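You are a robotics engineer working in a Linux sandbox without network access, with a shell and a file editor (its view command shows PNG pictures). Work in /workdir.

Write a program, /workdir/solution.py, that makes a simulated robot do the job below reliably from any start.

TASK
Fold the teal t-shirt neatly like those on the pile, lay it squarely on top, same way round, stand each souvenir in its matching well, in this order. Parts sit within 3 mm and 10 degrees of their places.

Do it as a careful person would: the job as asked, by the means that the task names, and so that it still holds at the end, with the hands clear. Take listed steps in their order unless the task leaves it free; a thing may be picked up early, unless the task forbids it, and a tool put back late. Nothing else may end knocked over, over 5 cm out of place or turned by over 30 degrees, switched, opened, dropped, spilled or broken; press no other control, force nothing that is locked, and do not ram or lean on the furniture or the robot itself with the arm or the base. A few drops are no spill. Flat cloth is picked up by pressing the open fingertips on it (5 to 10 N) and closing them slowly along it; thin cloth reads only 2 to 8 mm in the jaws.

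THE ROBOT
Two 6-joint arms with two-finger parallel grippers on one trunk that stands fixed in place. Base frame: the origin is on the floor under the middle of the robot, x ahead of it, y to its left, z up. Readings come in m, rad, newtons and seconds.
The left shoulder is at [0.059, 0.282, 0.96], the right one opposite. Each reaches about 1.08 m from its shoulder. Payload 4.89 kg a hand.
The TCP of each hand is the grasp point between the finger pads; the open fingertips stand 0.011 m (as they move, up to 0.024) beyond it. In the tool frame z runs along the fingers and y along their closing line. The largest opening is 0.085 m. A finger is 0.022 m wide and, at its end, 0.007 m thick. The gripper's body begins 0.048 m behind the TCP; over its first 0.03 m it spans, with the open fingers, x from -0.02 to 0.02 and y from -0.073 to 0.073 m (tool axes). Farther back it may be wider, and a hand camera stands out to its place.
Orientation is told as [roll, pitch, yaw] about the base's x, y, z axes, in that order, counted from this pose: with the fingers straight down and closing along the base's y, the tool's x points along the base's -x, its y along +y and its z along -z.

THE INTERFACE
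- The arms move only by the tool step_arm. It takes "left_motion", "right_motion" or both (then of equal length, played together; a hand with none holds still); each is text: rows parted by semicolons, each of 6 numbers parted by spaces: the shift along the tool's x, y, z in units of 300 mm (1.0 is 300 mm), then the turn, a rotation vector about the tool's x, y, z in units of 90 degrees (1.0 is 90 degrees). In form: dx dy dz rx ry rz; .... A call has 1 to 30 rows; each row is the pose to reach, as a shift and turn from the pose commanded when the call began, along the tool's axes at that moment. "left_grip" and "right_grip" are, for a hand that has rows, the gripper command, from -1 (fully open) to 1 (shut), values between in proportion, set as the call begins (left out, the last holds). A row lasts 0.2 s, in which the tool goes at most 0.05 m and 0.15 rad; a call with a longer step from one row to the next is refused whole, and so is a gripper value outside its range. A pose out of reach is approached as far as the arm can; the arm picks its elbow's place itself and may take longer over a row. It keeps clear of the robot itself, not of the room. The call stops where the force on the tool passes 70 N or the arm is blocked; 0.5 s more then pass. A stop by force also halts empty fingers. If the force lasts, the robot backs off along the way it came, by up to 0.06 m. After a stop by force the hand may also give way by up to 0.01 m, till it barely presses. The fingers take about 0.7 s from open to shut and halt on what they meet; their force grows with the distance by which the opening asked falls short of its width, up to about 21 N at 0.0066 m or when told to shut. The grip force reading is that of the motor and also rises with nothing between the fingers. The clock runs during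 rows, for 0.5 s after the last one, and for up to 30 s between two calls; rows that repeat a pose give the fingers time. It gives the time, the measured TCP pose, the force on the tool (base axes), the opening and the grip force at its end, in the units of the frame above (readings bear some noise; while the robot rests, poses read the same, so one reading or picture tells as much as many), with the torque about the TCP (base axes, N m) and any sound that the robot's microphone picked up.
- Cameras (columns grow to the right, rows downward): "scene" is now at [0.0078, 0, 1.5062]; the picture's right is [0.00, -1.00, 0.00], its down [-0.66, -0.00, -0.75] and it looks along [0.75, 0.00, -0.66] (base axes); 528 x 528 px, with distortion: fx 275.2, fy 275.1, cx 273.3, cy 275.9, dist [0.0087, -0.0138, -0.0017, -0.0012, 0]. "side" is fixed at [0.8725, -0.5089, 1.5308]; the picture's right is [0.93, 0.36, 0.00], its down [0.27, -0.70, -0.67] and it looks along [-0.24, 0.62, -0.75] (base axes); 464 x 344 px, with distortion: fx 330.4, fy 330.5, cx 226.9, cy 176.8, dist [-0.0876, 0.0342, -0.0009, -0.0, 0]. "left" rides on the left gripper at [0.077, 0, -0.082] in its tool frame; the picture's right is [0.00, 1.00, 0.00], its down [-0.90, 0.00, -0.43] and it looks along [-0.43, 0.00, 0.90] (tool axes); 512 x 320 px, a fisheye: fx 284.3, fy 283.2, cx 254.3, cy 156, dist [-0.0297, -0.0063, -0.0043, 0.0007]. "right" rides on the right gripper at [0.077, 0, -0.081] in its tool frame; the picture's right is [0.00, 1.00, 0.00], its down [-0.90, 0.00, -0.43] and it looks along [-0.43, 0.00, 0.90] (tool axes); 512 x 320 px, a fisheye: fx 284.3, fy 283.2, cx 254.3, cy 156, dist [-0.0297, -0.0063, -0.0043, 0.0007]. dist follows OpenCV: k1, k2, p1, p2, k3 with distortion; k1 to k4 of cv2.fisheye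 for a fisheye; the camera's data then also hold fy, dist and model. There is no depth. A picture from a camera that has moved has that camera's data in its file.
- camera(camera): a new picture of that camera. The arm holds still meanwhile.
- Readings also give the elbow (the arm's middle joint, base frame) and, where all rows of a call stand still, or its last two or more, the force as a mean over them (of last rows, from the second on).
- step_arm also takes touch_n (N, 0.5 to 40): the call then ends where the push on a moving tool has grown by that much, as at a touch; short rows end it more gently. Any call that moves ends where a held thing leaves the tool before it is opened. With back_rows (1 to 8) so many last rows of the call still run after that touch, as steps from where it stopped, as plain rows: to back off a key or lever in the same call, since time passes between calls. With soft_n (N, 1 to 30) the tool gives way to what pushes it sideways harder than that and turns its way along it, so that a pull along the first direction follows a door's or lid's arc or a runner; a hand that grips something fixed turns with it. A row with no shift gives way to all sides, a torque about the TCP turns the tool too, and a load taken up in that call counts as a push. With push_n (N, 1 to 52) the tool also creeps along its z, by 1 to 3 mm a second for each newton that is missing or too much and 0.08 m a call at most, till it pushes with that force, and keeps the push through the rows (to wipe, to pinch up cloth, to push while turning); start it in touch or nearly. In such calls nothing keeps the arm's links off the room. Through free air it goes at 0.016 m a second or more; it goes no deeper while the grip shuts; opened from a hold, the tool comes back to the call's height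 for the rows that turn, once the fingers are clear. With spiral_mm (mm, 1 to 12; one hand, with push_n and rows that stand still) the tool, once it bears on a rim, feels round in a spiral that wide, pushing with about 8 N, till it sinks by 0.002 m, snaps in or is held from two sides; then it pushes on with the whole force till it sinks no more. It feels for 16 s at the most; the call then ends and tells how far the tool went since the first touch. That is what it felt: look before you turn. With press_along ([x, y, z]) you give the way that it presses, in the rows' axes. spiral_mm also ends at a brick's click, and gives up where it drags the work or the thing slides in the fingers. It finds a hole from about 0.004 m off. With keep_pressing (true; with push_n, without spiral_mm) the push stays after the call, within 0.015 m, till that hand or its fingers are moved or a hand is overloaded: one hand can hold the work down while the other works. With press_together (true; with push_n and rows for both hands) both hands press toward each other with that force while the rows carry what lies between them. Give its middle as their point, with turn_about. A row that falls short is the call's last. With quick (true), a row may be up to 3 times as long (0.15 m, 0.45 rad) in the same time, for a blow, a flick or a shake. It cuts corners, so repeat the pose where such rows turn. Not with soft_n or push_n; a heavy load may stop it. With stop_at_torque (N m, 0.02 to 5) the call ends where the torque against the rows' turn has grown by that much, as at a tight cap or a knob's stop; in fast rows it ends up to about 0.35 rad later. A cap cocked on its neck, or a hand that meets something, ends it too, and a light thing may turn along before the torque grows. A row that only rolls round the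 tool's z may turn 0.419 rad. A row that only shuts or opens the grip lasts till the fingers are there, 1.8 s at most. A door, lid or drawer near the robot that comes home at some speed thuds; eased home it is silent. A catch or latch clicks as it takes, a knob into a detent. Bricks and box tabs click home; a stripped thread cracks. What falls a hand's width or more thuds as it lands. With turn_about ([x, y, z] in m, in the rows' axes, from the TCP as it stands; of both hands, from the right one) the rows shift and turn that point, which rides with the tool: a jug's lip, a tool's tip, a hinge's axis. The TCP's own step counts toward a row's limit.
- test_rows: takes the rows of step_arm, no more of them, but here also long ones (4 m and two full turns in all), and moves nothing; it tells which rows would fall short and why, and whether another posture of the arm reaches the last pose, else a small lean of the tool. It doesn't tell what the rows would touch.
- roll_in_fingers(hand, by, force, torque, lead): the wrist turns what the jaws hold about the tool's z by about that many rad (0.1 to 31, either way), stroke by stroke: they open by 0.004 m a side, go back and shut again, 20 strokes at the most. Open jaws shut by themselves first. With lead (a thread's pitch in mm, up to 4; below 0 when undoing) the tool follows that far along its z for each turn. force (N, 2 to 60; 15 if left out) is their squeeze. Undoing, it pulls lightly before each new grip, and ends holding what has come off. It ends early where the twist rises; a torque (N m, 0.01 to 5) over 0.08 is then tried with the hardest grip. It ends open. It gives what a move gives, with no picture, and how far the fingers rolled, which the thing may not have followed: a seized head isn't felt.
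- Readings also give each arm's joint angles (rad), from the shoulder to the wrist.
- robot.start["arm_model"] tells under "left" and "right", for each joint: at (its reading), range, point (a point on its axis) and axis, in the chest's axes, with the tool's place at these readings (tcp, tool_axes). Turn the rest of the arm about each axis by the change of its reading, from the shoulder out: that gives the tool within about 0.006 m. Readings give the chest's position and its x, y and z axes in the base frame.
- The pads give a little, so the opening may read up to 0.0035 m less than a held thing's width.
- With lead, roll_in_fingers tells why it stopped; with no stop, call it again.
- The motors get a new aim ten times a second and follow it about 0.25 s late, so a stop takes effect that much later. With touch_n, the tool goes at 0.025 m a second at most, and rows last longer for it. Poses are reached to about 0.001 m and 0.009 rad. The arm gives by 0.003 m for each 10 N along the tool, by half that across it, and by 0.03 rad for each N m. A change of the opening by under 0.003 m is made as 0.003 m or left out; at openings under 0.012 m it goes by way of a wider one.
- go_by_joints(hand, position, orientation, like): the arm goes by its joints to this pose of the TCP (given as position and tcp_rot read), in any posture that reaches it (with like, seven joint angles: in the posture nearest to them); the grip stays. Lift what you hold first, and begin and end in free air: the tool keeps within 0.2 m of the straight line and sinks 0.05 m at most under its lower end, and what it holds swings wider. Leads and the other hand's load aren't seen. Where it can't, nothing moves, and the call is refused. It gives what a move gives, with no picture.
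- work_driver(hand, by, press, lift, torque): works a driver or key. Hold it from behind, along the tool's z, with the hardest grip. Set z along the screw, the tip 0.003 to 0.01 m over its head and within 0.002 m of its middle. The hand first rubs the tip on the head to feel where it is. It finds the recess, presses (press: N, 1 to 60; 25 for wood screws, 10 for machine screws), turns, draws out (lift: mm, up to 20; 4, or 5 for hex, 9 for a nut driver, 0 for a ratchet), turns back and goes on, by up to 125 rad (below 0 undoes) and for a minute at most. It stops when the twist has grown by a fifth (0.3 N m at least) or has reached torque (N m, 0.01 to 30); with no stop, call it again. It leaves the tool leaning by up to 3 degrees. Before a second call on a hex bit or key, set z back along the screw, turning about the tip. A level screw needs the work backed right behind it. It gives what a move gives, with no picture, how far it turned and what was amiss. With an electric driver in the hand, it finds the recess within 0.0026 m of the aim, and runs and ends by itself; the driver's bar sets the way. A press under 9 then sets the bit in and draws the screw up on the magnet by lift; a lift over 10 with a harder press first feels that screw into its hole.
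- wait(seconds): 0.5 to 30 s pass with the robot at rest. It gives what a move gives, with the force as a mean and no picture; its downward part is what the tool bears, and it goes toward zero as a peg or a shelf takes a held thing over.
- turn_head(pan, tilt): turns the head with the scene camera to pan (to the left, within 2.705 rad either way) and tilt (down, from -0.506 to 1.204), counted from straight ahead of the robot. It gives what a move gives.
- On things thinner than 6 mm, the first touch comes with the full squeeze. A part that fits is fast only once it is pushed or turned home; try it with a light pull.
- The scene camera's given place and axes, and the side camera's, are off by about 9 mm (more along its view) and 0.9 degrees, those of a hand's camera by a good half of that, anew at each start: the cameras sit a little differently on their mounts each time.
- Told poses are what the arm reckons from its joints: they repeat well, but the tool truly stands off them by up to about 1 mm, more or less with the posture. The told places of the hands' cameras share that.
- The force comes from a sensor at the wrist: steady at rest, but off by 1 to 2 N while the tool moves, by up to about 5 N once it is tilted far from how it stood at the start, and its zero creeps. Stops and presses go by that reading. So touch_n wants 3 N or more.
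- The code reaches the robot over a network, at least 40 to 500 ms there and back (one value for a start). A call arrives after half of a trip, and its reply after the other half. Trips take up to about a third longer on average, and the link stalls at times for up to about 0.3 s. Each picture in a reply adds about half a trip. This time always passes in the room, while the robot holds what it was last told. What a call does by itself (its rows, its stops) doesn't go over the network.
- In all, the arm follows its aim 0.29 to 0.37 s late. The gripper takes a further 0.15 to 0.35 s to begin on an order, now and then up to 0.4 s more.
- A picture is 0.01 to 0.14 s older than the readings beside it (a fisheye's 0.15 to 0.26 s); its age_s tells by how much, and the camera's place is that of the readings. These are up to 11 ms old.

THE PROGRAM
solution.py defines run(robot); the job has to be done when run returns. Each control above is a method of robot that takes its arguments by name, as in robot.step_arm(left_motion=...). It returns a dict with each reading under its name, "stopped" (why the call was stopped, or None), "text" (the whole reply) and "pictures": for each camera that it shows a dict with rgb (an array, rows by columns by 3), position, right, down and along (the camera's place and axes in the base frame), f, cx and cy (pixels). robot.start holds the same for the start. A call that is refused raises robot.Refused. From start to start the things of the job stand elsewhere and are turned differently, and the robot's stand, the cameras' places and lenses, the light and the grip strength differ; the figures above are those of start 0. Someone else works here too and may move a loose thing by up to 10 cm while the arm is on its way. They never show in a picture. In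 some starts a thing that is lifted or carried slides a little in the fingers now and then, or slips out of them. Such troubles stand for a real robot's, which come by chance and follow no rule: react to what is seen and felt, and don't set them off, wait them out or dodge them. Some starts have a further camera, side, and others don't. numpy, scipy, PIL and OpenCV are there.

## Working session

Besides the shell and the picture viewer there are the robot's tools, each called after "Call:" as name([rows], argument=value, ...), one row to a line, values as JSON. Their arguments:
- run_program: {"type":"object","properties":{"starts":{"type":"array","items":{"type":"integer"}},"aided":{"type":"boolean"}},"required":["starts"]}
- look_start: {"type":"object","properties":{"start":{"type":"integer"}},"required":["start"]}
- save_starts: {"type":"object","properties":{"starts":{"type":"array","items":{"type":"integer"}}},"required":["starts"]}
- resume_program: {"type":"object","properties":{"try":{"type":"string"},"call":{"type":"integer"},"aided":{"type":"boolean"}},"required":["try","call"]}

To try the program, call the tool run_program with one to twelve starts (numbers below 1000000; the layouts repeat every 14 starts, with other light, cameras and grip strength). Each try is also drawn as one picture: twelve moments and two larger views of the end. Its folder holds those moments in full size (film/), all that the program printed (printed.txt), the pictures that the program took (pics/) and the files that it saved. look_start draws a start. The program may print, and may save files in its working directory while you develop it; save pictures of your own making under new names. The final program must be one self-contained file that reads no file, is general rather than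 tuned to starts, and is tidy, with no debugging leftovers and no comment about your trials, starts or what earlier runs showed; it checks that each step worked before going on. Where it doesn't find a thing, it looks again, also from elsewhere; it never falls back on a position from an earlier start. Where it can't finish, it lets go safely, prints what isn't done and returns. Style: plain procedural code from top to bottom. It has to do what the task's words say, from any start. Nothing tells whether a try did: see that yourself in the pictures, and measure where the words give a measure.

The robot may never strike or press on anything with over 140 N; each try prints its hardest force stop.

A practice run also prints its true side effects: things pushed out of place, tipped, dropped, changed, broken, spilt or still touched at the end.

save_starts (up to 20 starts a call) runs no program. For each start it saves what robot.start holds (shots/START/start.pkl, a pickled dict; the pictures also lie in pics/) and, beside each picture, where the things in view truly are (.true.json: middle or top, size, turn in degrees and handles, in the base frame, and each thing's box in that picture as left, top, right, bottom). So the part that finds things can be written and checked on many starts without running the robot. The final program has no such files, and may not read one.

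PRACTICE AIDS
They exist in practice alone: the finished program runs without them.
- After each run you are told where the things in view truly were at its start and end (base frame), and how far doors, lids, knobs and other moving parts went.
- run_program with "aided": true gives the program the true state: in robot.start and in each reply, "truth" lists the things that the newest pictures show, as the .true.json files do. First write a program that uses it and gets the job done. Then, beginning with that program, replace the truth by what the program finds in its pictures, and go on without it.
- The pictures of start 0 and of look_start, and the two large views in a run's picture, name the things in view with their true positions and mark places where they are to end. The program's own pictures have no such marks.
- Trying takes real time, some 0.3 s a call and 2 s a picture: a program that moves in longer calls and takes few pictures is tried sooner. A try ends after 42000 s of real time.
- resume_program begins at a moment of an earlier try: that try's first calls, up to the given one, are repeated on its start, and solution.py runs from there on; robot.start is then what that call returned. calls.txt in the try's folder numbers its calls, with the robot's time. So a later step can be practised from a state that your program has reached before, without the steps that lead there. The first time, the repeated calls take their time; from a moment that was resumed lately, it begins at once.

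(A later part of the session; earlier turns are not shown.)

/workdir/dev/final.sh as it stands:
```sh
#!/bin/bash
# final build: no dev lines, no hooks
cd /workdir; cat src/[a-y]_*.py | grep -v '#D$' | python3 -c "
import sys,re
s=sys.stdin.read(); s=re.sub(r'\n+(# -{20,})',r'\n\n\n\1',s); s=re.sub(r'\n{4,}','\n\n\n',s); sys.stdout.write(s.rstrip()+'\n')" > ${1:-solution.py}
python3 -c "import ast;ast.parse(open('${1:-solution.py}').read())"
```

Call:
run_program(starts=[110,114,120,121], aided=true)

```text
start 110: the program ran to its end; ended at 324 s after 203 calls; force stops 0; side effects: none; picture: runs/029_start110/film.png
truly, at the start (base frame, m): teal t-shirt middle [0.767, -0.253, 0.766], its own corners (two of the hem, then the upper outer ends) [[0.714, -0.283, 0.746], [0.735, -0.233, 0.742], [0.78, -0.285, 0.741], [0.748, -0.108, 0.747]], the middle of its top edge [0.802, -0.21, 0.742], 20% lying open; souvenir stand middle [0.92, 0.2, 0.747], turned -39.0 degrees; white souvenir pawn middle [0.876, 0.046, 0.762], turned -68.0 degrees; yellow souvenir cube middle [0.681, 0.136, 0.752], turned -98.0 degrees; red souvenir house middle [0.647, 0.21, 0.758], turned -144.0 degrees; purple souvenir tower middle [0.702, 0.182, 0.767], turned -83.0 degrees; orange souvenir vase middle [0.755, 0.185, 0.763], turned 159.0 degrees
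truly, at the end (base frame, m): teal t-shirt middle [0.767, -0.253, 0.766], its own corners (two of the hem, then the upper outer ends) [[0.714, -0.283, 0.746], [0.735, -0.233, 0.742], [0.78, -0.285, 0.741], [0.748, -0.108, 0.747]], the middle of its top edge [0.802, -0.21, 0.742], 20% lying open; souvenir stand middle [0.916, 0.199, 0.747], turned -39.0 degrees; white souvenir pawn middle [0.928, 0.248, 0.77], turned 6.0 degrees; yellow souvenir cube middle [0.963, 0.219, 0.76], turned -39.0 degrees; red souvenir house middle [0.916, 0.199, 0.766], turned 141.0 degrees; purple souvenir tower middle [0.871, 0.177, 0.775], turned -38.0 degrees; orange souvenir vase middle [0.907, 0.149, 0.771], turned 146.0 degrees; folded teal t-shirt middle [0.772, -0.625, 0.771], turned -78.0 degrees; folded teal t-shirt middle [0.786, -0.624, 0.75], turned -81.0 degrees

start 114: the program ran to its end; ended at 313 s after 190 calls; force stops 0; side effects: none; picture: runs/029_start114/film.png
truly, at the start (base frame, m): teal t-shirt middle [0.873, -0.325, 0.766], its own corners (two of the hem, then the upper outer ends) [[0.825, -0.36, 0.746], [0.84, -0.308, 0.742], [0.891, -0.355, 0.741], [0.838, -0.183, 0.747]], the middle of its top edge [0.904, -0.278, 0.742], 20% lying open; souvenir stand middle [0.934, 0.164, 0.747], turned -143.0 degrees; white souvenir pawn middle [0.77, -0.024, 0.762], turned -117.0 degrees; yellow souvenir cube middle [0.857, -0.127, 0.752], turned 142.0 degrees; red souvenir house middle [0.676, 0.246, 0.758], turned -102.0 degrees; purple souvenir tower middle [0.791, 0.022, 0.767], turned -4.0 degrees; orange souvenir vase middle [0.773, 0.111, 0.763], turned -160.0 degrees
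truly, at the end (base frame, m): teal t-shirt middle [0.873, -0.325, 0.766], its own corners (two of the hem, then the upper outer ends) [[0.825, -0.36, 0.746], [0.84, -0.308, 0.742], [0.891, -0.355, 0.741], [0.838, -0.183, 0.747]], the middle of its top edge [0.904, -0.278, 0.742], 20% lying open; souvenir stand middle [0.931, 0.163, 0.747], turned -143.0 degrees; white souvenir pawn middle [0.976, 0.139, 0.77], turned -88.0 degrees; yellow souvenir cube middle [0.939, 0.112, 0.76], turned 127.0 degrees; red souvenir house middle [0.932, 0.163, 0.766], turned -143.0 degrees; purple souvenir tower middle [0.922, 0.212, 0.775], turned 36.0 degrees; orange souvenir vase middle [0.886, 0.185, 0.771], turned -160.0 degrees; folded teal t-shirt middle [0.849, -0.615, 0.771], turned -65.0 degrees

start 120: the program ran to its end; ended at 315 s after 190 calls; force stops 0; side effects: none; picture: runs/029_start120/film.png
truly, at the start (base frame, m): teal t-shirt middle [0.85, -0.216, 0.766], its own corners (two of the hem, then the upper outer ends) [[0.805, -0.255, 0.746], [0.815, -0.202, 0.742], [0.87, -0.245, 0.741], [0.803, -0.078, 0.747]], the middle of its top edge [0.876, -0.167, 0.742], 20% lying open; souvenir stand middle [0.823, 0.086, 0.747], turned -4.0 degrees; white souvenir pawn middle [0.82, 0.266, 0.762], turned 59.0 degrees; yellow souvenir cube middle [0.883, 0.304, 0.752], turned 54.0 degrees; red souvenir house middle [0.711, 0.308, 0.758], turned -83.0 degrees; purple souvenir tower middle [0.64, 0.168, 0.767], turned 102.0 degrees; orange souvenir vase middle [0.636, 0.23, 0.763], turned 82.0 degrees
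truly, at the end (base frame, m): teal t-shirt middle [0.85, -0.216, 0.766], its own corners (two of the hem, then the upper outer ends) [[0.805, -0.255, 0.746], [0.815, -0.202, 0.742], [0.87, -0.245, 0.741], [0.803, -0.078, 0.747]], the middle of its top edge [0.876, -0.167, 0.742], 20% lying open; souvenir stand middle [0.822, 0.088, 0.747], turned -4.0 degrees; white souvenir pawn middle [0.803, 0.135, 0.77], turned 45.0 degrees; yellow souvenir cube middle [0.849, 0.132, 0.76], turned 86.0 degrees; red souvenir house middle [0.822, 0.088, 0.766], turned 176.0 degrees; purple souvenir tower middle [0.798, 0.045, 0.775], turned 85.0 degrees; orange souvenir vase middle [0.843, 0.042, 0.771], turned 70.0 degrees; folded teal t-shirt middle [0.745, -0.529, 0.771], turned -77.0 degrees; folded teal t-shirt middle [0.758, -0.528, 0.75], turned -80.0 degrees

start 121: the program ran to its end; ended at 293 s after 188 calls; force stops 0; side effects: none; picture: runs/029_start121/film.png
truly, at the start (base frame, m): teal t-shirt middle [0.826, -0.127, 0.766], its own corners (two of the hem, then the upper outer ends) [[0.766, -0.125, 0.746], [0.81, -0.094, 0.742], [0.821, -0.162, 0.741], [0.886, 0.006, 0.747]], the middle of its top edge [0.879, -0.109, 0.742], 20% lying open; souvenir stand middle [0.845, 0.183, 0.747], turned -108.0 degrees; white souvenir pawn middle [0.733, 0.337, 0.762], turned -16.0 degrees; yellow souvenir cube middle [0.638, 0.005, 0.752], turned -35.0 degrees; red souvenir house middle [0.721, 0.276, 0.758], turned -120.0 degrees; purple souvenir tower middle [0.63, 0.242, 0.767], turned 35.0 degrees; orange souvenir vase middle [0.826, 0.339, 0.763], turned -170.0 degrees
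truly, at the end (base frame, m): teal t-shirt middle [0.826, -0.127, 0.766], its own corners (two of the hem, then the upper outer ends) [[0.766, -0.125, 0.746], [0.81, -0.094, 0.742], [0.821, -0.162, 0.741], [0.886, 0.006, 0.747]], the middle of its top edge [0.879, -0.109, 0.742], 20% lying open; souvenir stand middle [0.838, 0.185, 0.747], turned -109.0 degrees; white souvenir pawn middle [0.888, 0.192, 0.77], turned -13.0 degrees; yellow souvenir cube middle [0.872, 0.147, 0.76], turned -19.0 degrees; red souvenir house middle [0.838, 0.186, 0.766], turned -109.0 degrees; purple souvenir tower middle [0.802, 0.22, 0.775], turned 71.0 degrees; orange souvenir vase middle [0.787, 0.178, 0.771], turned -155.0 degrees; folded teal t-shirt middle [0.854, -0.488, 0.771], turned -58.0 degrees; folded teal t-shirt middle [0.866, -0.489, 0.75], turned -60.0 degrees
```

```bash
cd /workdir && bash dev/final.sh && awk 'length>120' solution.py; wc -l solution.py; cp solution.py old/final030.py; rm -rf old/src030; cp -r src old/src030; cat src/f_cloth.py | grep -v '#D$'
```

```text
1812 solution.py

# ---------------------------------------------------------------- seeing and holding cloth

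MIDDLE = -0.02
WORK_AREA, HEAP_AREA = (0.46, 1.16, -0.34, 0.4), (0.5, 1.16, -0.4, 0.4)


def cloth_points(pictures, box=WORK_AREA, z=TABLE + 0.003):
    """The places that the shirt covers, each judged by the picture that sees it best."""
    votes = 0
    for picture in pictures:
        bare = (np.abs(picture['red']) < 0.15) & (np.abs(picture['blue']) < 0.25) & (picture['light'] > -1.0)
        view, places = top_view(picture, teal(picture) - 1.0 * bare, box, 0.002, z)
        votes = votes + view / np.linalg.norm(places - picture['position'], axis=-1) ** 6
    patches = blobs(morph(morph(votes > 0, cv2.MORPH_CLOSE, 3), cv2.MORPH_OPEN, 3), 100)
    return places[binary_fill_holes(patches[0])] * [1, 1, 0] if patches else np.zeros((0, 3))


def find_shirt(x=0.78, y=MIDDLE, box=WORK_AREA, z=TABLE + 0.003):
    """Look with both hands from above a place, or else from beside it. Returns the shirt's places and the pictures."""
    for middle in (y, y + 0.15, y - 0.15):
        travel({hand: within_reach(hand, (vec(x, middle + side * 0.15, 1.07), down(-side * np.pi / 2, -0.08)))
                for hand, side in SIDE.items()}, settle=2)
        pictures = [photo(hand) for hand in HANDS]
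        points = cloth_points(pictures, box, z)
        if len(points):
            return points, pictures
    raise Setback('cannot find the shirt')


def corner(points, way):
    """The cloth's farthest tip along a direction, and the direction from there into the cloth."""
    apart = np.linalg.norm(points - points[np.argmax(points @ way)], axis=1)
    tip = points[(apart < 0.015) & (points @ way > (points @ way).max() - 0.002)].mean(axis=0)
    return tip, unit(points[apart < 0.045].mean(axis=0) - tip)


def holds(hand):
    """Whether there is cloth between the shut fingers."""
    return 0.0008 < opening(hand) < 0.02


def tips(hand):
    """Where the hand's fingertips are when shut."""
    p, axes = aim(hand)
    return p + axes[:, 2] * tip_depth(0)


def pinch_pose(hand, spot, across, gap, least=0.0):
    """The pose with the open fingertips on a spot, closing across a direction as nearly as the arm's reach allows."""
    out = outward(hand, spot)
    for share, tilt in product((1, 0.7, 0.4, 0), np.arange(least, 0.9, 0.04)):
        yaw = out + wrap(bearing(across) - out, np.pi) * share
        tip = level(spot, TABLE + 0.011 * np.sin(tilt)) + heading(yaw) * min(0.03 * tilt, 0.007)
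        p, axes = tips_at(tip, down(yaw, tilt), gap)
        if reachable(hand, p, axes) and reachable(hand, p + UP * 0.04, axes):
            return p, axes
    raise Setback('the shirt is out of reach')


def hover(poses, gap):
    """Take the hands to just above their poses, with the fingers open by `gap`."""
    above = {hand: (p + UP * 0.04, axes) for hand, (p, axes) in poses.items()}
    if not travel(above, 0.85, {hand: gap for hand in poses}, settle=2):
        raise Setback('the arms were held up')


def pinch(poses):
    """From just above, press the open fingertips on the cloth, close them and lift. Returns the hands that missed."""
    free = {hand: force(hand)[2] for hand in poses}
    move({hand: [(p + UP * z, axes) for z in (0.012, 0.004, -0.0007)] for hand, (p, axes) in poses.items()},
         0.15, settle=1)
    for _ in range(4):
        push = {hand: force(hand)[2] - free[hand] for hand in poses}
        if all(5 < value < 11 for value in push.values()):
            break
        move({hand: (aim(hand)[0] + UP * (push[hand] - 7.5) * 0.00035, aim(hand)[1]) for hand in poses}, settle=1)
    for rows in (3, 2, 2):
        grip({hand: 0.0 for hand in poses}, rows)
        if all(opening(hand) < 0.007 for hand in poses):
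            break
    move({hand: (aim(hand)[0] + UP * 0.015, aim(hand)[1]) for hand in poses}, 0.1)
    return [hand for hand in poses if not holds(hand)]


def pinch_at(poses, gap):
    """Pinch the cloth at these poses; a hand that misses tries again."""
    for _ in range(3):
        hover(poses, gap)
        poses = {hand: poses[hand] for hand in pinch(poses)}
        if not poses:
            return
    raise Setback('cannot pinch the shirt')


def pinch_corners(corners, bite, gap):
    """Pinch tips of the cloth (hand -> tip and inward direction), each after a look from close by."""
    def pose(hand, depth):
        tip, inward = corners[hand]
        return pinch_pose(hand, tip + inward * depth, inward, gap)

    corners, misses = dict(corners), 0
    for _ in range(4):
        hover({hand: pose(hand, bite) for hand in corners}, gap)
        moved = False
        for hand, (tip, inward) in corners.items():
            points = cloth_points([photo(hand)], square_round(tip, 0.07))
            if not len(points):
                raise Setback('the shirt is no longer where it was')
            corners[hand] = corner(points, -inward)[0], inward
            moved |= dist(corners[hand][0], tip) > 0.04
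        if not moved:
            missed = pinch({hand: pose(hand, bite + 0.005 * misses) for hand in corners})
            if not missed:
                return
            corners, misses = {hand: corners[hand] for hand in missed}, misses + 1
    raise Setback('cannot pinch the shirt')


def tipped(hand, tip, axes):
    """The pose with the shut fingertips at a place, tilted away from the arm's base as far as the reach needs."""
    for _ in range(20):
        if posture(hand, *tips_at(tip, axes))[0] > 0.803:
            axes = spin(heading(outward(hand, tip) - np.pi / 2) * 0.03) @ axes
    return tips_at(tip, axes)


def held_at(hand, tip, yaw, tilt):
    """The pose with the shut fingertips at a place, tilted at least so far and as far as the reach needs."""
    while tilt < 1.3 and posture(hand, *tips_at(tip, down(yaw, tilt)))[0] > 0.803:
        tilt += 0.03
    return tips_at(tip, down(yaw, tilt))


def both(x, height, width, inward, tilt, y=MIDDLE):
    """Poses of both hands abreast, turned toward each other."""
    return {hand: held_at(hand, vec(x, y + SIDE[hand] * width / 2, TABLE + height), -SIDE[hand] * inward, tilt)
            for hand in HANDS}


def haul(steps, speed=0.22, settle=0):
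    """Move hands that hold cloth through steps (hand -> pose), and check that they still hold it."""
    done = move({hand: [step[hand] for step in steps] for hand in steps[0]}, speed, 0.7, settle=settle)
    if not all(holds(hand) for hand in steps[0]):
        raise Setback('the shirt slipped out')
    if not done:
        raise Setback('the arms were held up')


def release(hands, gap=0.04):
    """Open the fingers and lift them off the cloth."""
    grip({hand: gap for hand in hands}, 2)
    move({hand: (aim(hand)[0] + UP * 0.03 - aim(hand)[1][:, 2] * 0.03, aim(hand)[1]) for hand in hands}, 0.15)


def draw_taut(x, height, least, most, inward, tilt):
    """Hold the shirt up and draw the hands apart till it pulls. Returns a width with a little slack."""
    haul([both(x, height, least, inward, tilt)], settle=2)
    move(both(x, height, most, inward, tilt), 0.025, touch_n=3)
    return dist(tips('left'), tips('right')) - 0.012


def lay_away(length, end, width, inward):
    """Lay the shirt, hanging so long, on the table while the hands move away to x = end."""
    start = end - length - 0.03
    haul([both(start, length + 0.04, width, inward, 0.6)], settle=3)
    haul([both(start + length * share, length * (1 - share) + 0.03, width, inward, 0.6 - 0.3 * share)
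          for share in (0, 0.5, 0.8, 1)] + [both(end, 0.014, width, inward, 0.3)], 0.2)


# ---------------------------------------------------------------- opening the shirt out

def pick_up(side):
    """Pinch with the right hand the shirt's outermost tip on this side, or else another one that it reaches."""
    points, _ = find_shirt(y=-0.1, box=HEAP_AREA)
    for way in side * np.radians([90, 135, 180, -135, -90]):
        tip, inward = corner(points, heading(way))
        if dist(tip, arm_base('right')) < 1.0 and tip[0] > state['near'] + 0.02:
            make_way('right')
            pinch_corners({'right': (tip, inward)}, 0.02, 0.045)
            return
    raise Setback('the shirt is out of reach')


def string_out(side):
    """Hang the shirt up by its tip on this side and lay it from right to left like a rope. Returns its two ends."""
    pick_up(side)
    lift = held_at('right', level(tips('right'), TABLE + 0.25), 0.6, 0.5)
    haul([{'right': lift}, {'right': held_at('right', vec(0.78, -0.29, TABLE + 0.62), 0.6, 0.9)}], 0.24, settle=4)
    rope = [(vec(0.78, -0.29, 0.57), 0.9), (vec(0.81, -0.03, 0.3), 0.7),
            (vec(0.83, 0.22, 0.04), 0.4), (vec(0.83, 0.25, 0.014), 0.4)]
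    haul([{'right': held_at('right', tip + UP * TABLE, 0.7, tilt)} for tip, tilt in rope], 0.24)
    release(['right'])
    travel({'right': (vec(0.78, MIDDLE - 0.15, 1.07), down(1.2))})
    points, _ = find_shirt()
    return {'left': corner(points, LEFT), 'right': corner(points, heading(-1.15))}


def near_corners(points):
    """The cloth's left and right corners on the robot's side."""
    return {hand: corner(points, unit(LEFT * SIDE[hand] - AHEAD)) for hand in HANDS}


def shows_hem(points):
    """Whether the cloth ends toward the robot in a straight edge between two square corners, as wide as the hem."""
    left, right = (tip for tip, _ in near_corners(points).values())
    across, half = unit(left - right), dist(left, right) / 2
    aside, inward = np.abs((points - (left + right) / 2) @ across), (points - left) @ np.cross(across, UP)
    band = inward < 0.13
    inside = band & (inward > -0.02) & (aside < half + 0.035)
    filled, stray = (inside & (aside < half)).sum() * 0.002 ** 2 / (0.26 * half), (band & ~inside).sum() * 0.002 ** 2
    return 0.14 < half < 0.185 and filled > 0.9 and stray < 0.0009


def shows_print(pictures, corners):
    """Whether the shirt, spread out with its hem at these corners, lies face up."""
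    left, right = (tip for tip, _ in corners.values())
    across = unit(left - right)
    aside, inward = np.mgrid[-0.08:0.08:0.002, 0.19:0.33:0.002][..., None]
    places = level((left + right) / 2, TABLE + 0.004) + aside * across + inward * np.cross(across, UP)
    for picture in pictures:
        pixels = project(picture, places)
        red = sample(picture['rgb'][..., 0], pixels)
        if np.mean((red > 2.2 * np.median(red) + 20) & (sample(picture['blue'], pixels) > 0.2)) > 0.006:
            return True
    return False


def spread_out():
    """Lay the shirt out by two tips, again and again, till it lies face up with its hem toward the robot.

    Returns the corners of the hem.
    """
    corners = string_out(SIDE['left'])
    for turn in range(5):
        apart = dist(corners['left'][0], corners['right'][0])
        pinch_corners(corners, 0.009, 0.034)
        width = draw_taut(0.78, 0.39, min(apart, 0.53) - 0.03, 0.58, 1.0, 0.5)
        if width < 0.42:
            break
        lay_away(0.35, state['near'] + 0.41, width, 0.6)
        release(HANDS)
        points, pictures = find_shirt()
        corners = near_corners(points)
        if not shows_hem(points):
            # The next tips are the two outermost ones or, in turn, a near corner and the tip across from it.
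            nearer = max(HANDS, key=lambda hand: (corners[hand][0] - LEFT * MIDDLE) @ (LEFT * SIDE[hand] - AHEAD))
            corners.update({hand: corner(points, LEFT * SIDE[hand])
                            for hand in HANDS if hand != nearer or turn % 2 == 0})
        elif shows_print(pictures, corners):
            return corners
        else:
            # Strung out by its other sleeve, it comes to lie the other way up.
            corners = string_out(SIDE['right'])
    raise Setback('the shirt stays tangled')


def take_hem(corners):
    """Hold the shirt up by the corners of its hem. Returns how far apart the hands are."""
    apart = dist(corners['left'][0], corners['right'][0])
    pinch_corners(corners, 0.005, 0.03)
    haul([both(0.76, 0.25, apart - 0.035, 0.7, 0.4)])
    return draw_taut(0.7, 0.53, apart - 0.035, 0.36, 0.7, 0.7)


def put_down():
    """Lower whatever the hands hold onto the middle of the table, clear of the pile, and let go."""
    hands = [hand for hand in HANDS if holds(hand)]
    width = min(dist(tips('left'), tips('right')), 0.26) * (len(hands) == 2)
    steps = [both(0.8, height, width, 0.6, 0.6, MIDDLE + 0.09 * ('home' in state)) for height in (0.42, 0.05)]
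    if len(hands) == 1:
        make_way(*hands)
    if hands:
        lift = {hand: held_at(hand, level(tips(hand), TABLE + 0.42), -SIDE[hand] * 0.6, 0.6) for hand in hands}
        move({hand: [step[hand] for step in [lift] + steps] for hand in hands})
        state['top'] = PILE_TOP
    release(HANDS)
```

```bash
cd /workdir && cat src/g_fold.py src/e_pile.py | grep -v '#D$'
```

```text
# ---------------------------------------------------------------- folding

# From the neck to the hem, and to the cross fold, which leaves the hem's half a little shorter so that it stays hidden.
SHIRT_LENGTH, FOLD_LINE = 0.48, 0.247
# Beyond this x a forearm comes too near the table while it turns a side in.
FARTHEST_PINCH = 1.03


def swing(start, end, rise):
    """Points that carry a flap from one place to another: up in a quarter circle, across and gently down."""
    way, rise = unit(level(end - start, 0)), min(rise, dist(start, end) / 2)
    climb = [start + (way * (1 - np.cos(angle)) + UP * np.sin(angle)) * rise for angle in np.radians([30, 60, 90])]
    return climb + [level(end - way * rise, start[2] + rise), end]


def lay_face_down(width):
    """Draw the shirt by its hem over the table's edge, so that it lies on its face, the collar toward the robot."""
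    near = state['near']
    end = min(near + SHIRT_LENGTH - 0.033, 1.057)
    haul([both(near - 0.08, height, width, 0.5, 0.6) for height in (0.53, 0.36)], settle=2)
    way = (near + 0.11, 0.3, 0.6), (end - 0.16, 0.14, 0.45), (end - 0.045, 0.03, 0.3), (end, 0.013, 0.3)
    haul([both(x, height, width, 0.5, tilt) for x, height, tilt in way], 0.2)
    release(HANDS, 0.03)


def find_neck(points, along, last=None):
    """The middle between the neck's two peaks, near its `last` place. `along` leads from there to the hem."""
    left = np.cross(UP, along)
    up, aside = points @ along, points @ left
    places = np.arange(aside.min(), aside.max(), 0.002)
    edge = np.array([up[np.abs(aside - place) < 0.002].min(initial=2.0) for place in places])
    middles = places[edge < up.min() + 0.03] if last is None else last @ left + np.arange(-0.014, 0.015, 0.002)
    offsets, fits = np.arange(-0.072, 0.073, 0.002), []
    for middle, half, slope in product(middles, (0.046, 0.051, 0.056), np.arange(-0.2, 0.21, 0.04)):
        neckline = np.interp(np.abs(offsets) - half, (-0.05, -0.02, 0, 0.013, 0.03), (0.008, 0.006, 0, 0.013, 0.022))
        rest = np.interp(middle + offsets, places, edge, 2.0, 2.0) - neckline - slope * offsets
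        fits.append((np.minimum(np.abs(rest - np.median(rest)), 0.008).mean(), middle, np.median(rest)))
    _, middle, end = min(fits)
    return along * end + left * middle


def shirt_axis(points):
    """The direction from the neck to the hem of the shirt that lies spread out."""
    far = np.percentile(points[:, 0], 99)
    rows = [points[np.abs(points[:, 0] - far + back) < 0.004] for back in np.arange(0.05, 0.23, 0.02)]
    middles = [vec(row[:, 0].mean(), (row[:, 1].min() + row[:, 1].max()) / 2, 0) for row in rows if len(row)]
    return unit(vec(1, np.polyfit(*np.array(middles + [find_neck(points, AHEAD)] * 3).T[:2], 1)[0], 0))


def turn_in(spots, ends, outwards, gap):
    """Pinch one side of the shirt at spots (hand -> place) and swing it inward to the given ends."""
    side = np.sign(outwards[1])
    poses = {hand: pinch_pose(hand, spot, heading(-side * 0.55), gap, 0.4) if SIDE[hand] == side
             else pinch_pose(hand, spot, heading(side * 0.7), gap, 0.56) for hand, spot in spots.items()}
    if len(spots) == 1:
        make_way(*spots)
    # The hand from the other side comes in low, under its partner's forearm.
    hover({hand: (p + (UP * 0.035 - outwards * 0.18) * (SIDE[hand] != side), axes)
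           for hand, (p, axes) in poses.items()}, gap)
    move({hand: (p + UP * 0.04, axes) for hand, (p, axes) in poses.items()}, settle=2)
    missed = pinch(poses)
    if not missed:
        steps = [{} for _ in range(5)]
        for hand, spot in spots.items():
            way = swing(level(spot, TABLE + 0.004), level(ends[hand], TABLE + 0.016), 0.06)
            for step, tip, share in zip(steps, way, (0.4, 0.8, 1, 1, 1)):
                lean = spin(np.cross(UP, outwards) * 0.25 * share * (SIDE[hand] == side))
                step[hand] = tipped(hand, tip, lean @ poses[hand][1])
        haul(steps, 0.15)
    release(spots, 0.03)
    for hand in spots:
        if SIDE[hand] != side:
            move({hand: (vec(0.74, MIDDLE - side * 0.15, 0.9), aim(hand)[1])}, 0.35)
    return not missed


def fold_side(points, neck, along, hand, bite, gap):
    """Turn one side of the shirt in: that side's hand takes the hem's corner, the other one the sleeve."""
    outwards = np.cross(UP, along) * SIDE[hand]
    up, out = (points - neck) @ along, (points - neck) @ outwards
    tip, inward = corner(points[up < 0.27], outwards)
    spots = {OTHER[hand]: tip + inward * (bite + 0.006)}
    if out[up > 0.33].max() > 0.125:
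        hem = up[out > out[up > up.max() - 0.08].max() - 0.04].max()
        height = min(hem - 0.035, (FARTHEST_PINCH - neck[0]) / along[0])
        spots[hand] = neck + along * height + outwards * (out[np.abs(up - height) < 0.01].max() - bite)
    # The second side makes up for what the first one is too wide or too narrow at the shoulder.
    first = -out[up < 0.16].min()
    shoulder, ends = 0.114 - np.clip(first - 0.1025, -0.008, 0.008) * (first < 0.135), {}
    for holder, spot in spots.items():
        far = (spot - neck) @ outwards
        line, pull = (0.103 - bite, 0) if holder == hand else (shoulder + 0.15 * max(far - 0.2, 0) - bite / 2, 0.015)
        ends[holder] = spot - outwards * 2 * (far - line) - along * pull
    return turn_in(spots, ends, outwards, gap)


def lies_spread(points):
    """Whether the shirt lies at its full size, with neither shoulder tucked under."""
    along = shirt_axis(points)
    up, aside = (points - find_neck(points, along)).dot(np.c_[along, np.cross(UP, along)]).T
    shoulders = aside[up < 0.1]
    return up.max() > 0.42 and len(points) * 0.002 ** 2 > 0.135 and min(-shoulders.min(), shoulders.max()) > 0.16


def fold_sides(points):
    """Turn the sides in till the shirt is a strip. Returns the places that it covers, its neck and its axis."""
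    along, neck, bite, gap = shirt_axis(points), None, 0.003, 0.03
    for turns in range(5):
        neck = find_neck(points, along, neck)
        aside = (points - neck) @ np.cross(UP, along)
        if np.abs(aside).max() < 0.135 or turns == 4:
            break
        if not fold_side(points, neck, along, max(HANDS, key=lambda hand: (aside * SIDE[hand]).max()), bite, gap):
            bite, gap = bite + 0.004, gap + 0.006
        points, _ = find_shirt(z=TABLE + 0.008)
    return points, neck, along


def fold_half(points, neck, along):
    """Bring the strip's hem over to the collar."""
    left = np.cross(UP, along)
    up, aside = (points - neck) @ along, (points - neck) @ left
    height = min(np.percentile(up, 99.5) - 0.028, (1.015 - neck[0]) / along[0])
    row = aside[np.abs(up - height) < 0.01]
    spots = {hand: neck + along * height + left * SIDE[hand] * ((row * SIDE[hand]).max() - 0.02) for hand in HANDS}
    yaws = {hand: -SIDE[hand] * np.interp(spot[0], (0.97, 1.015), (1.25, 0.9)) for hand, spot in spots.items()}
    poses = {hand: pinch_pose(hand, spot, heading(yaws[hand]), 0.042, 0.4) for hand, spot in spots.items()}
    pinch_at(poses, 0.042)
    shift = -along * 2 * (height - FOLD_LINE) - left * (row.max() + row.min()) / 2
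    ways = {hand: swing(level(spot, TABLE + 0.008), level(spot + shift, TABLE + 0.03), 0.14)
            for hand, spot in spots.items()}
    haul([{hand: tipped(hand, ways[hand][k], poses[hand][1]) for hand in HANDS} for k in range(5)], 0.16)
    release(HANDS, 0.03)


def packet_fold(points):
    """The middle of the packet's fold, which is its far edge, the yaw square to it, and the packet's width there."""
    ys = np.median(points[:, 1]) + np.linspace(-0.07, 0.07, 15)
    edge = np.array([(y, points[np.abs(points[:, 1] - y) < 0.003, 0].max()) for y in ys])
    ahead = heading(-np.arctan(np.polyfit(*edge.T, 1)[0]))
    far, left = np.mean(edge @ ahead[1::-1]), np.cross(UP, ahead)
    right_end, left_end = np.percentile((points @ left)[points @ ahead > far - 0.04], (0.5, 99.5))
    return ahead * far + left * (left_end + right_end) / 2, bearing(ahead), left_end - right_end


def is_neat(points):
    """Whether the packet is square and of the size of those on the pile."""
    _, yaw, at_fold = packet_fold(points)
    length, width, _ = np.ptp(points @ spin(UP * yaw), axis=0)
    filled = len(points) * 0.002 ** 2 / (length * width)
    return at_fold > 0.16 and 0.18 < width < 0.245 and 0.19 < length < 0.26 and filled > 0.81


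def holding_fold(middle, yaw, tilt, half, gap=0.0):
    """Poses of both hands at the ends of the packet's fold."""
    turn = spin(UP * yaw) @ spin(-LEFT * tilt)
    return {hand: tips_at(middle + heading(yaw + np.pi / 2) * side * half, turn @ down(-side * np.pi / 2, 0.3), gap)
            for hand, side in SIDE.items()}


def over_pile(pile, half, *way):
    """Steps of both hands with the fold, given as distance ahead of the pile's middle, height over it and tilt."""
    return [holding_fold(placed(vec(ahead, 0.001, height), pile, PILE_TOP), pile[2], tilt, half)
            for ahead, height, tilt in way]


# The fold's way while the hanging packet is laid down, its collar end first.
LAYING = ((0.0, 0.26, 0.7), (0.135, 0.26, 1.1), (0.135, 0.21, 1.1), (0.03, 0.125, 0.95), (-0.062, 0.035, 0.85),
          (-0.092, 0.015, 0.85))


def ready_for_packet(pile):
    """Whether the pile at (x, y, yaw) lies on the table, clear of the packet and within reach of both hands."""
    corners = placed(block(0.225, 0.206, 0), pile, 0)
    return (corners[:, 0].min() > state['near'] - 0.03 and corners[:, 1].max() < state['border']
            and all(reachable(hand, *step[hand], 0.809) for step in over_pile(pile, 0.085, *LAYING) for hand in HANDS))


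def fetch_pile():
    """Push the pile to where both hands reach it."""
    state.setdefault('home', look_at_pile())
    for _ in range(5):
        here = state['pile']
        if ready_for_packet(here):
            return
        goals = [vec(x, state['border'] - gap - 0.1125 * np.sin(yaw) - 0.103 * np.cos(yaw), yaw)
                 for x, gap, yaw in product(np.arange(0.7, 0.87, 0.02), (0.022, 0.04), np.arange(0.0, 0.6, 0.1))]
        slacks = vec(0.012, -0.01, 0), vec(-0.025, 0.008, 0.13)
        goals = [goal for goal in goals if all(ready_for_packet(goal + slack) for slack in slacks)]
        if not goals:
            break
        shove_pile(sorted(goals, key=lambda goal: abs(wrap(bearing(goal - here) - (goal[2] + here[2] + np.pi) / 2))
                          + 0.08 * abs(goal[2] - here[2]) / dist(goal, here))[:12])
    raise Setback('cannot bring the pile within reach')


def lay_on_pile(points):
    """Take the packet by the ends of its fold and lay it on the pile, collar side up."""
    fold, yaw, width = packet_fold(points)
    half, back = min(width / 2 - 0.02, 0.1), -heading(yaw)
    poses = holding_fold(level(fold + back * 0.006, TABLE + 0.004), yaw, 0, half, 0.055)
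    pinch_at(poses, 0.055)
    haul([holding_fold(level(fold + back * way, TABLE + height), yaw, 0, half)
          for way, height in ((0.02, 0.08), (0.08, 0.2), (0.1, 0.28))], 0.15)
    pile = state['pile'] - heading(state['pile'][2]) * np.clip(np.ptp(points @ back) - 0.206, -0.01, 0.04) / 2
    steps = over_pile(pile, half, *LAYING)
    haul(steps[:2], 0.15, settle=5)
    state['top'] = PILE_TOP + 0.025
    haul(steps[2:], 0.12)
    grip({hand: 0.03 for hand in HANDS}, 2)
    steps = over_pile(pile, half, (-0.132, 0.025, 0.85)) + over_pile(pile, half + 0.05, (-0.152, 0.1, 0.6))
    move({hand: [step[hand] for step in steps] for hand in HANDS}, 0.12)


def lies_squarely(picture, pile):
    """Whether nothing hangs out over the pile at (x, y, yaw), and the print shows in its place on top."""
    box, z, axes = square_round(pile, 0.22), PILE_TOP + 0.015, spin(UP * pile[2])[:2, :2]
    beyond = np.abs((cloth_points([picture], box, z)[:, :2] - pile[:2]) @ axes).max(axis=0) - np.array(FOLDED) / 2
    red, places = top_view(picture, picture['rgb'][..., 0], box, 0.002, z)
    places = (places[..., :2] - pile[:2]) @ axes
    red *= (np.abs(places) < (0.1, 0.07)).all(axis=-1)
    for emblem in blobs(morph(red > 0.55 * np.percentile(red, 99.5), cv2.MORPH_OPEN, 5), 250)[:1]:
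        along, across = (places[emblem].min(axis=0) + places[emblem].max(axis=0)) / 2
        return beyond.max() < 0.015 and emblem.sum() < 1500 and -0.07 < along < -0.01 and abs(across) < 0.02
    return False


# ---------------------------------------------------------------- the pile

# A folded shirt from its fold to its collar and across. The pile's yaw is the way that the collars point.
FOLDED, PILE_TOP = (0.244, 0.215), TABLE + 0.041
FOLDED_OUTLINE = ((0.108, 0), (0.108, 0.087), (0.083, 0.102), (0, 0.103), (-0.102, 0.092), (-0.112, 0))


def find_pile(picture):
    """The pile's (x, y, yaw) or None, and whether all of it is in view. The print shows on top, toward the fold."""
    cloth, top = teal(picture), state['top']
    if top == PILE_TOP:
        cloth[cloth] = on_level(picture, pixels_of(cloth), TABLE + 0.015)[:, 1] < state['border']
    shape = [(x, side * y, z) for x, y in FOLDED_OUTLINE for side in (-1, 1) for z in (0.02, top - TABLE - 0.01)]
    along, across = np.mgrid[-0.08:0.08:0.003, -0.07:0.07:0.003]
    face = np.stack([along, across, 0 * along], -1)
    for patch in blobs(morph(cloth, cv2.MORPH_OPEN, 5), 2500)[:3]:
        misfit, where = fit_silhouette(picture, patch, shape, TABLE, np.arange(8) * np.pi / 4)
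        printed = 1 - sample(cloth, project(picture, placed(face, where, top - 0.01)))
        if 'home' in state and misfit < (0.0055 if top == PILE_TOP else 0.02):
            yaw = state['pile'][2] + wrap(where[2] - state['pile'][2], np.pi / 2)
        elif misfit < 0.0055 and printed.mean() > 0.05:
            quarters = np.round(bearing([(printed * along).sum(), (printed * across).sum()]) / (np.pi / 2))
            yaw = wrap(where[2] + (quarters + 2) * np.pi / 2)
        else:
            continue
        return vec(*fit_silhouette(picture, patch, shape, TABLE, [yaw])[1]), not at_border(patch)
    return None, False


def view_of_pile(place):
    """A picture from the right hand, high above a place."""
    view = looking_at('right', level(place, state['top']), 0.4, aside=0.38)
    travel({'left': rest_pose('left'), 'right': view}, 0.95, {'right': WIDE}, settle=2)
    return photo('right')


def look_at_pile():
    """Measure the pile from above its last known place, or else look for it along the table."""
    for place in (state.get('pile', (0.82, -0.6)), (0.75, -0.7), (0.8, -0.35), (0.9, -0.6)):
        for _ in range(3):
            where, whole = find_pile(view_of_pile(place))
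            if where is None:
                break
            state['pile'] = where
            if whole and dist(where, place) < 0.07:
                return where
            place = where
    raise Setback('cannot find the pile')


def plan_shove(goal, face):
    """A push on one side of the pile along an arc toward the goal: the pile's way, the tool's and the opening; or None.

    Two fingertips bear on the lowest shirt, off the middle by as much as the arc's slant and turn ask for.
    For more reach they come closer together and the tool leans over sideways.
    """
    here, half = state['pile'], FOLDED[face % 2] / 2 - 0.011
    turn, facing = wrap(goal[2] - here[2]), here[2] + face * np.pi / 2
    off = wrap(bearing(goal - here) - facing - turn / 2)
    slant = np.clip(off, -0.45, 0.45)
    length = max(dist(here, goal) * np.cos(off - slant) / np.sinc(turn / 2 / np.pi), 0.2 * abs(turn), 0.005)
    aside = -half * np.tan(slant) - 0.0077 * turn / length
    legs = [(heading(facing + slant + turn * (k + 0.5) / 6) * length + UP * turn) / 6 for k in range(6)]
    way = np.cumsum([here] + legs, axis=0)
    stances = (WIDE, 0), (0.06, 0.07), (0.04, 0.13), (0.025, 0.22), (0.014, 0.35)
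    for (gap, roll), side, lean, flip in product(stances, (1, -1), (0.35, 0.25, 0.15), (0, np.pi)):
        poses, offset = [], np.clip(aside, gap / 2 - 0.098, 0.098 - gap / 2)
        for k, back in [(0, 0.03)] + [(k, 0) for k in range(7)]:
            ahead = heading(facing + turn * k / 6)
            tip = (level(way[k], TABLE + 0.0025 + 0.011 * np.sin(lean) + roll * (gap / 2 + 0.007))
                   - ahead * (half + back + 0.011) + np.cross(UP, ahead) * offset)
            axes = spin(ahead * roll * side) @ down(bearing(ahead) + flip, lean * np.cos(flip))
            poses.append(tips_at(tip, axes, gap))
        if (all(reachable('right', *pose, 0.808) for pose in poses)
                and np.ptp([posture('right', *pose)[3] for pose in poses]) < 3):
            return way, poses, gap
    return None


def shove_pile(goals):
    """Push the pile toward the easiest of these (x, y, yaw) and measure it again."""
    here, plans = state['pile'], []
    for (rank, goal), face in product(enumerate(goals), range(4)):
        plan = plan_shove(goal, face) if (goal - here) @ heading(goal[2] + face * np.pi / 2) > -0.01 else None
        if plan and dist(plan[0][-1], goal) < 0.75 * dist(here, goal) + 0.2 * abs(wrap(goal[2] - here[2])):
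            plans.append((dist(plan[0][-1], goal) - 0.2 * plan[2] + 0.0005 * rank, len(plans), plan))
    if not plans:
        raise Setback('cannot reach the pile')
    make_way('right')
    way, poses, gap = min(plans)[2]
    steps = 6 if gap > 0.05 else sum(dist(here, place) < 0.09 for place in way[:-1])
    p, axes = poses[0]
    travel({'right': tipped('right', p + axes[:, 2] * tip_depth(0) + UP * 0.09, axes)}, 0.87, {'right': gap})
    if move({'right': poses[0]}, 0.05, touch_n=10) and move({'right': poses[1:steps + 2]}, 0.1, 0.4):
        state['pile'] = way[steps]
    move({'right': (aim('right')[0] + unit(poses[steps][0] - poses[steps + 1][0]) * 0.02, aim('right')[1])})
    move({'right': tipped('right', tips('right') + UP * 0.09, aim('right')[1])})
    look_at_pile()


def return_pile():
    """Push the pile back to where it was."""
    look_at_pile()
    for _ in range(7):
        if dist(state['pile'], state['home']) < 0.02 and abs(wrap(state['pile'][2] - state['home'][2])) < 0.17:
            return
        shove_pile([state['home']])
    raise Setback('the pile is not back in its place')
```

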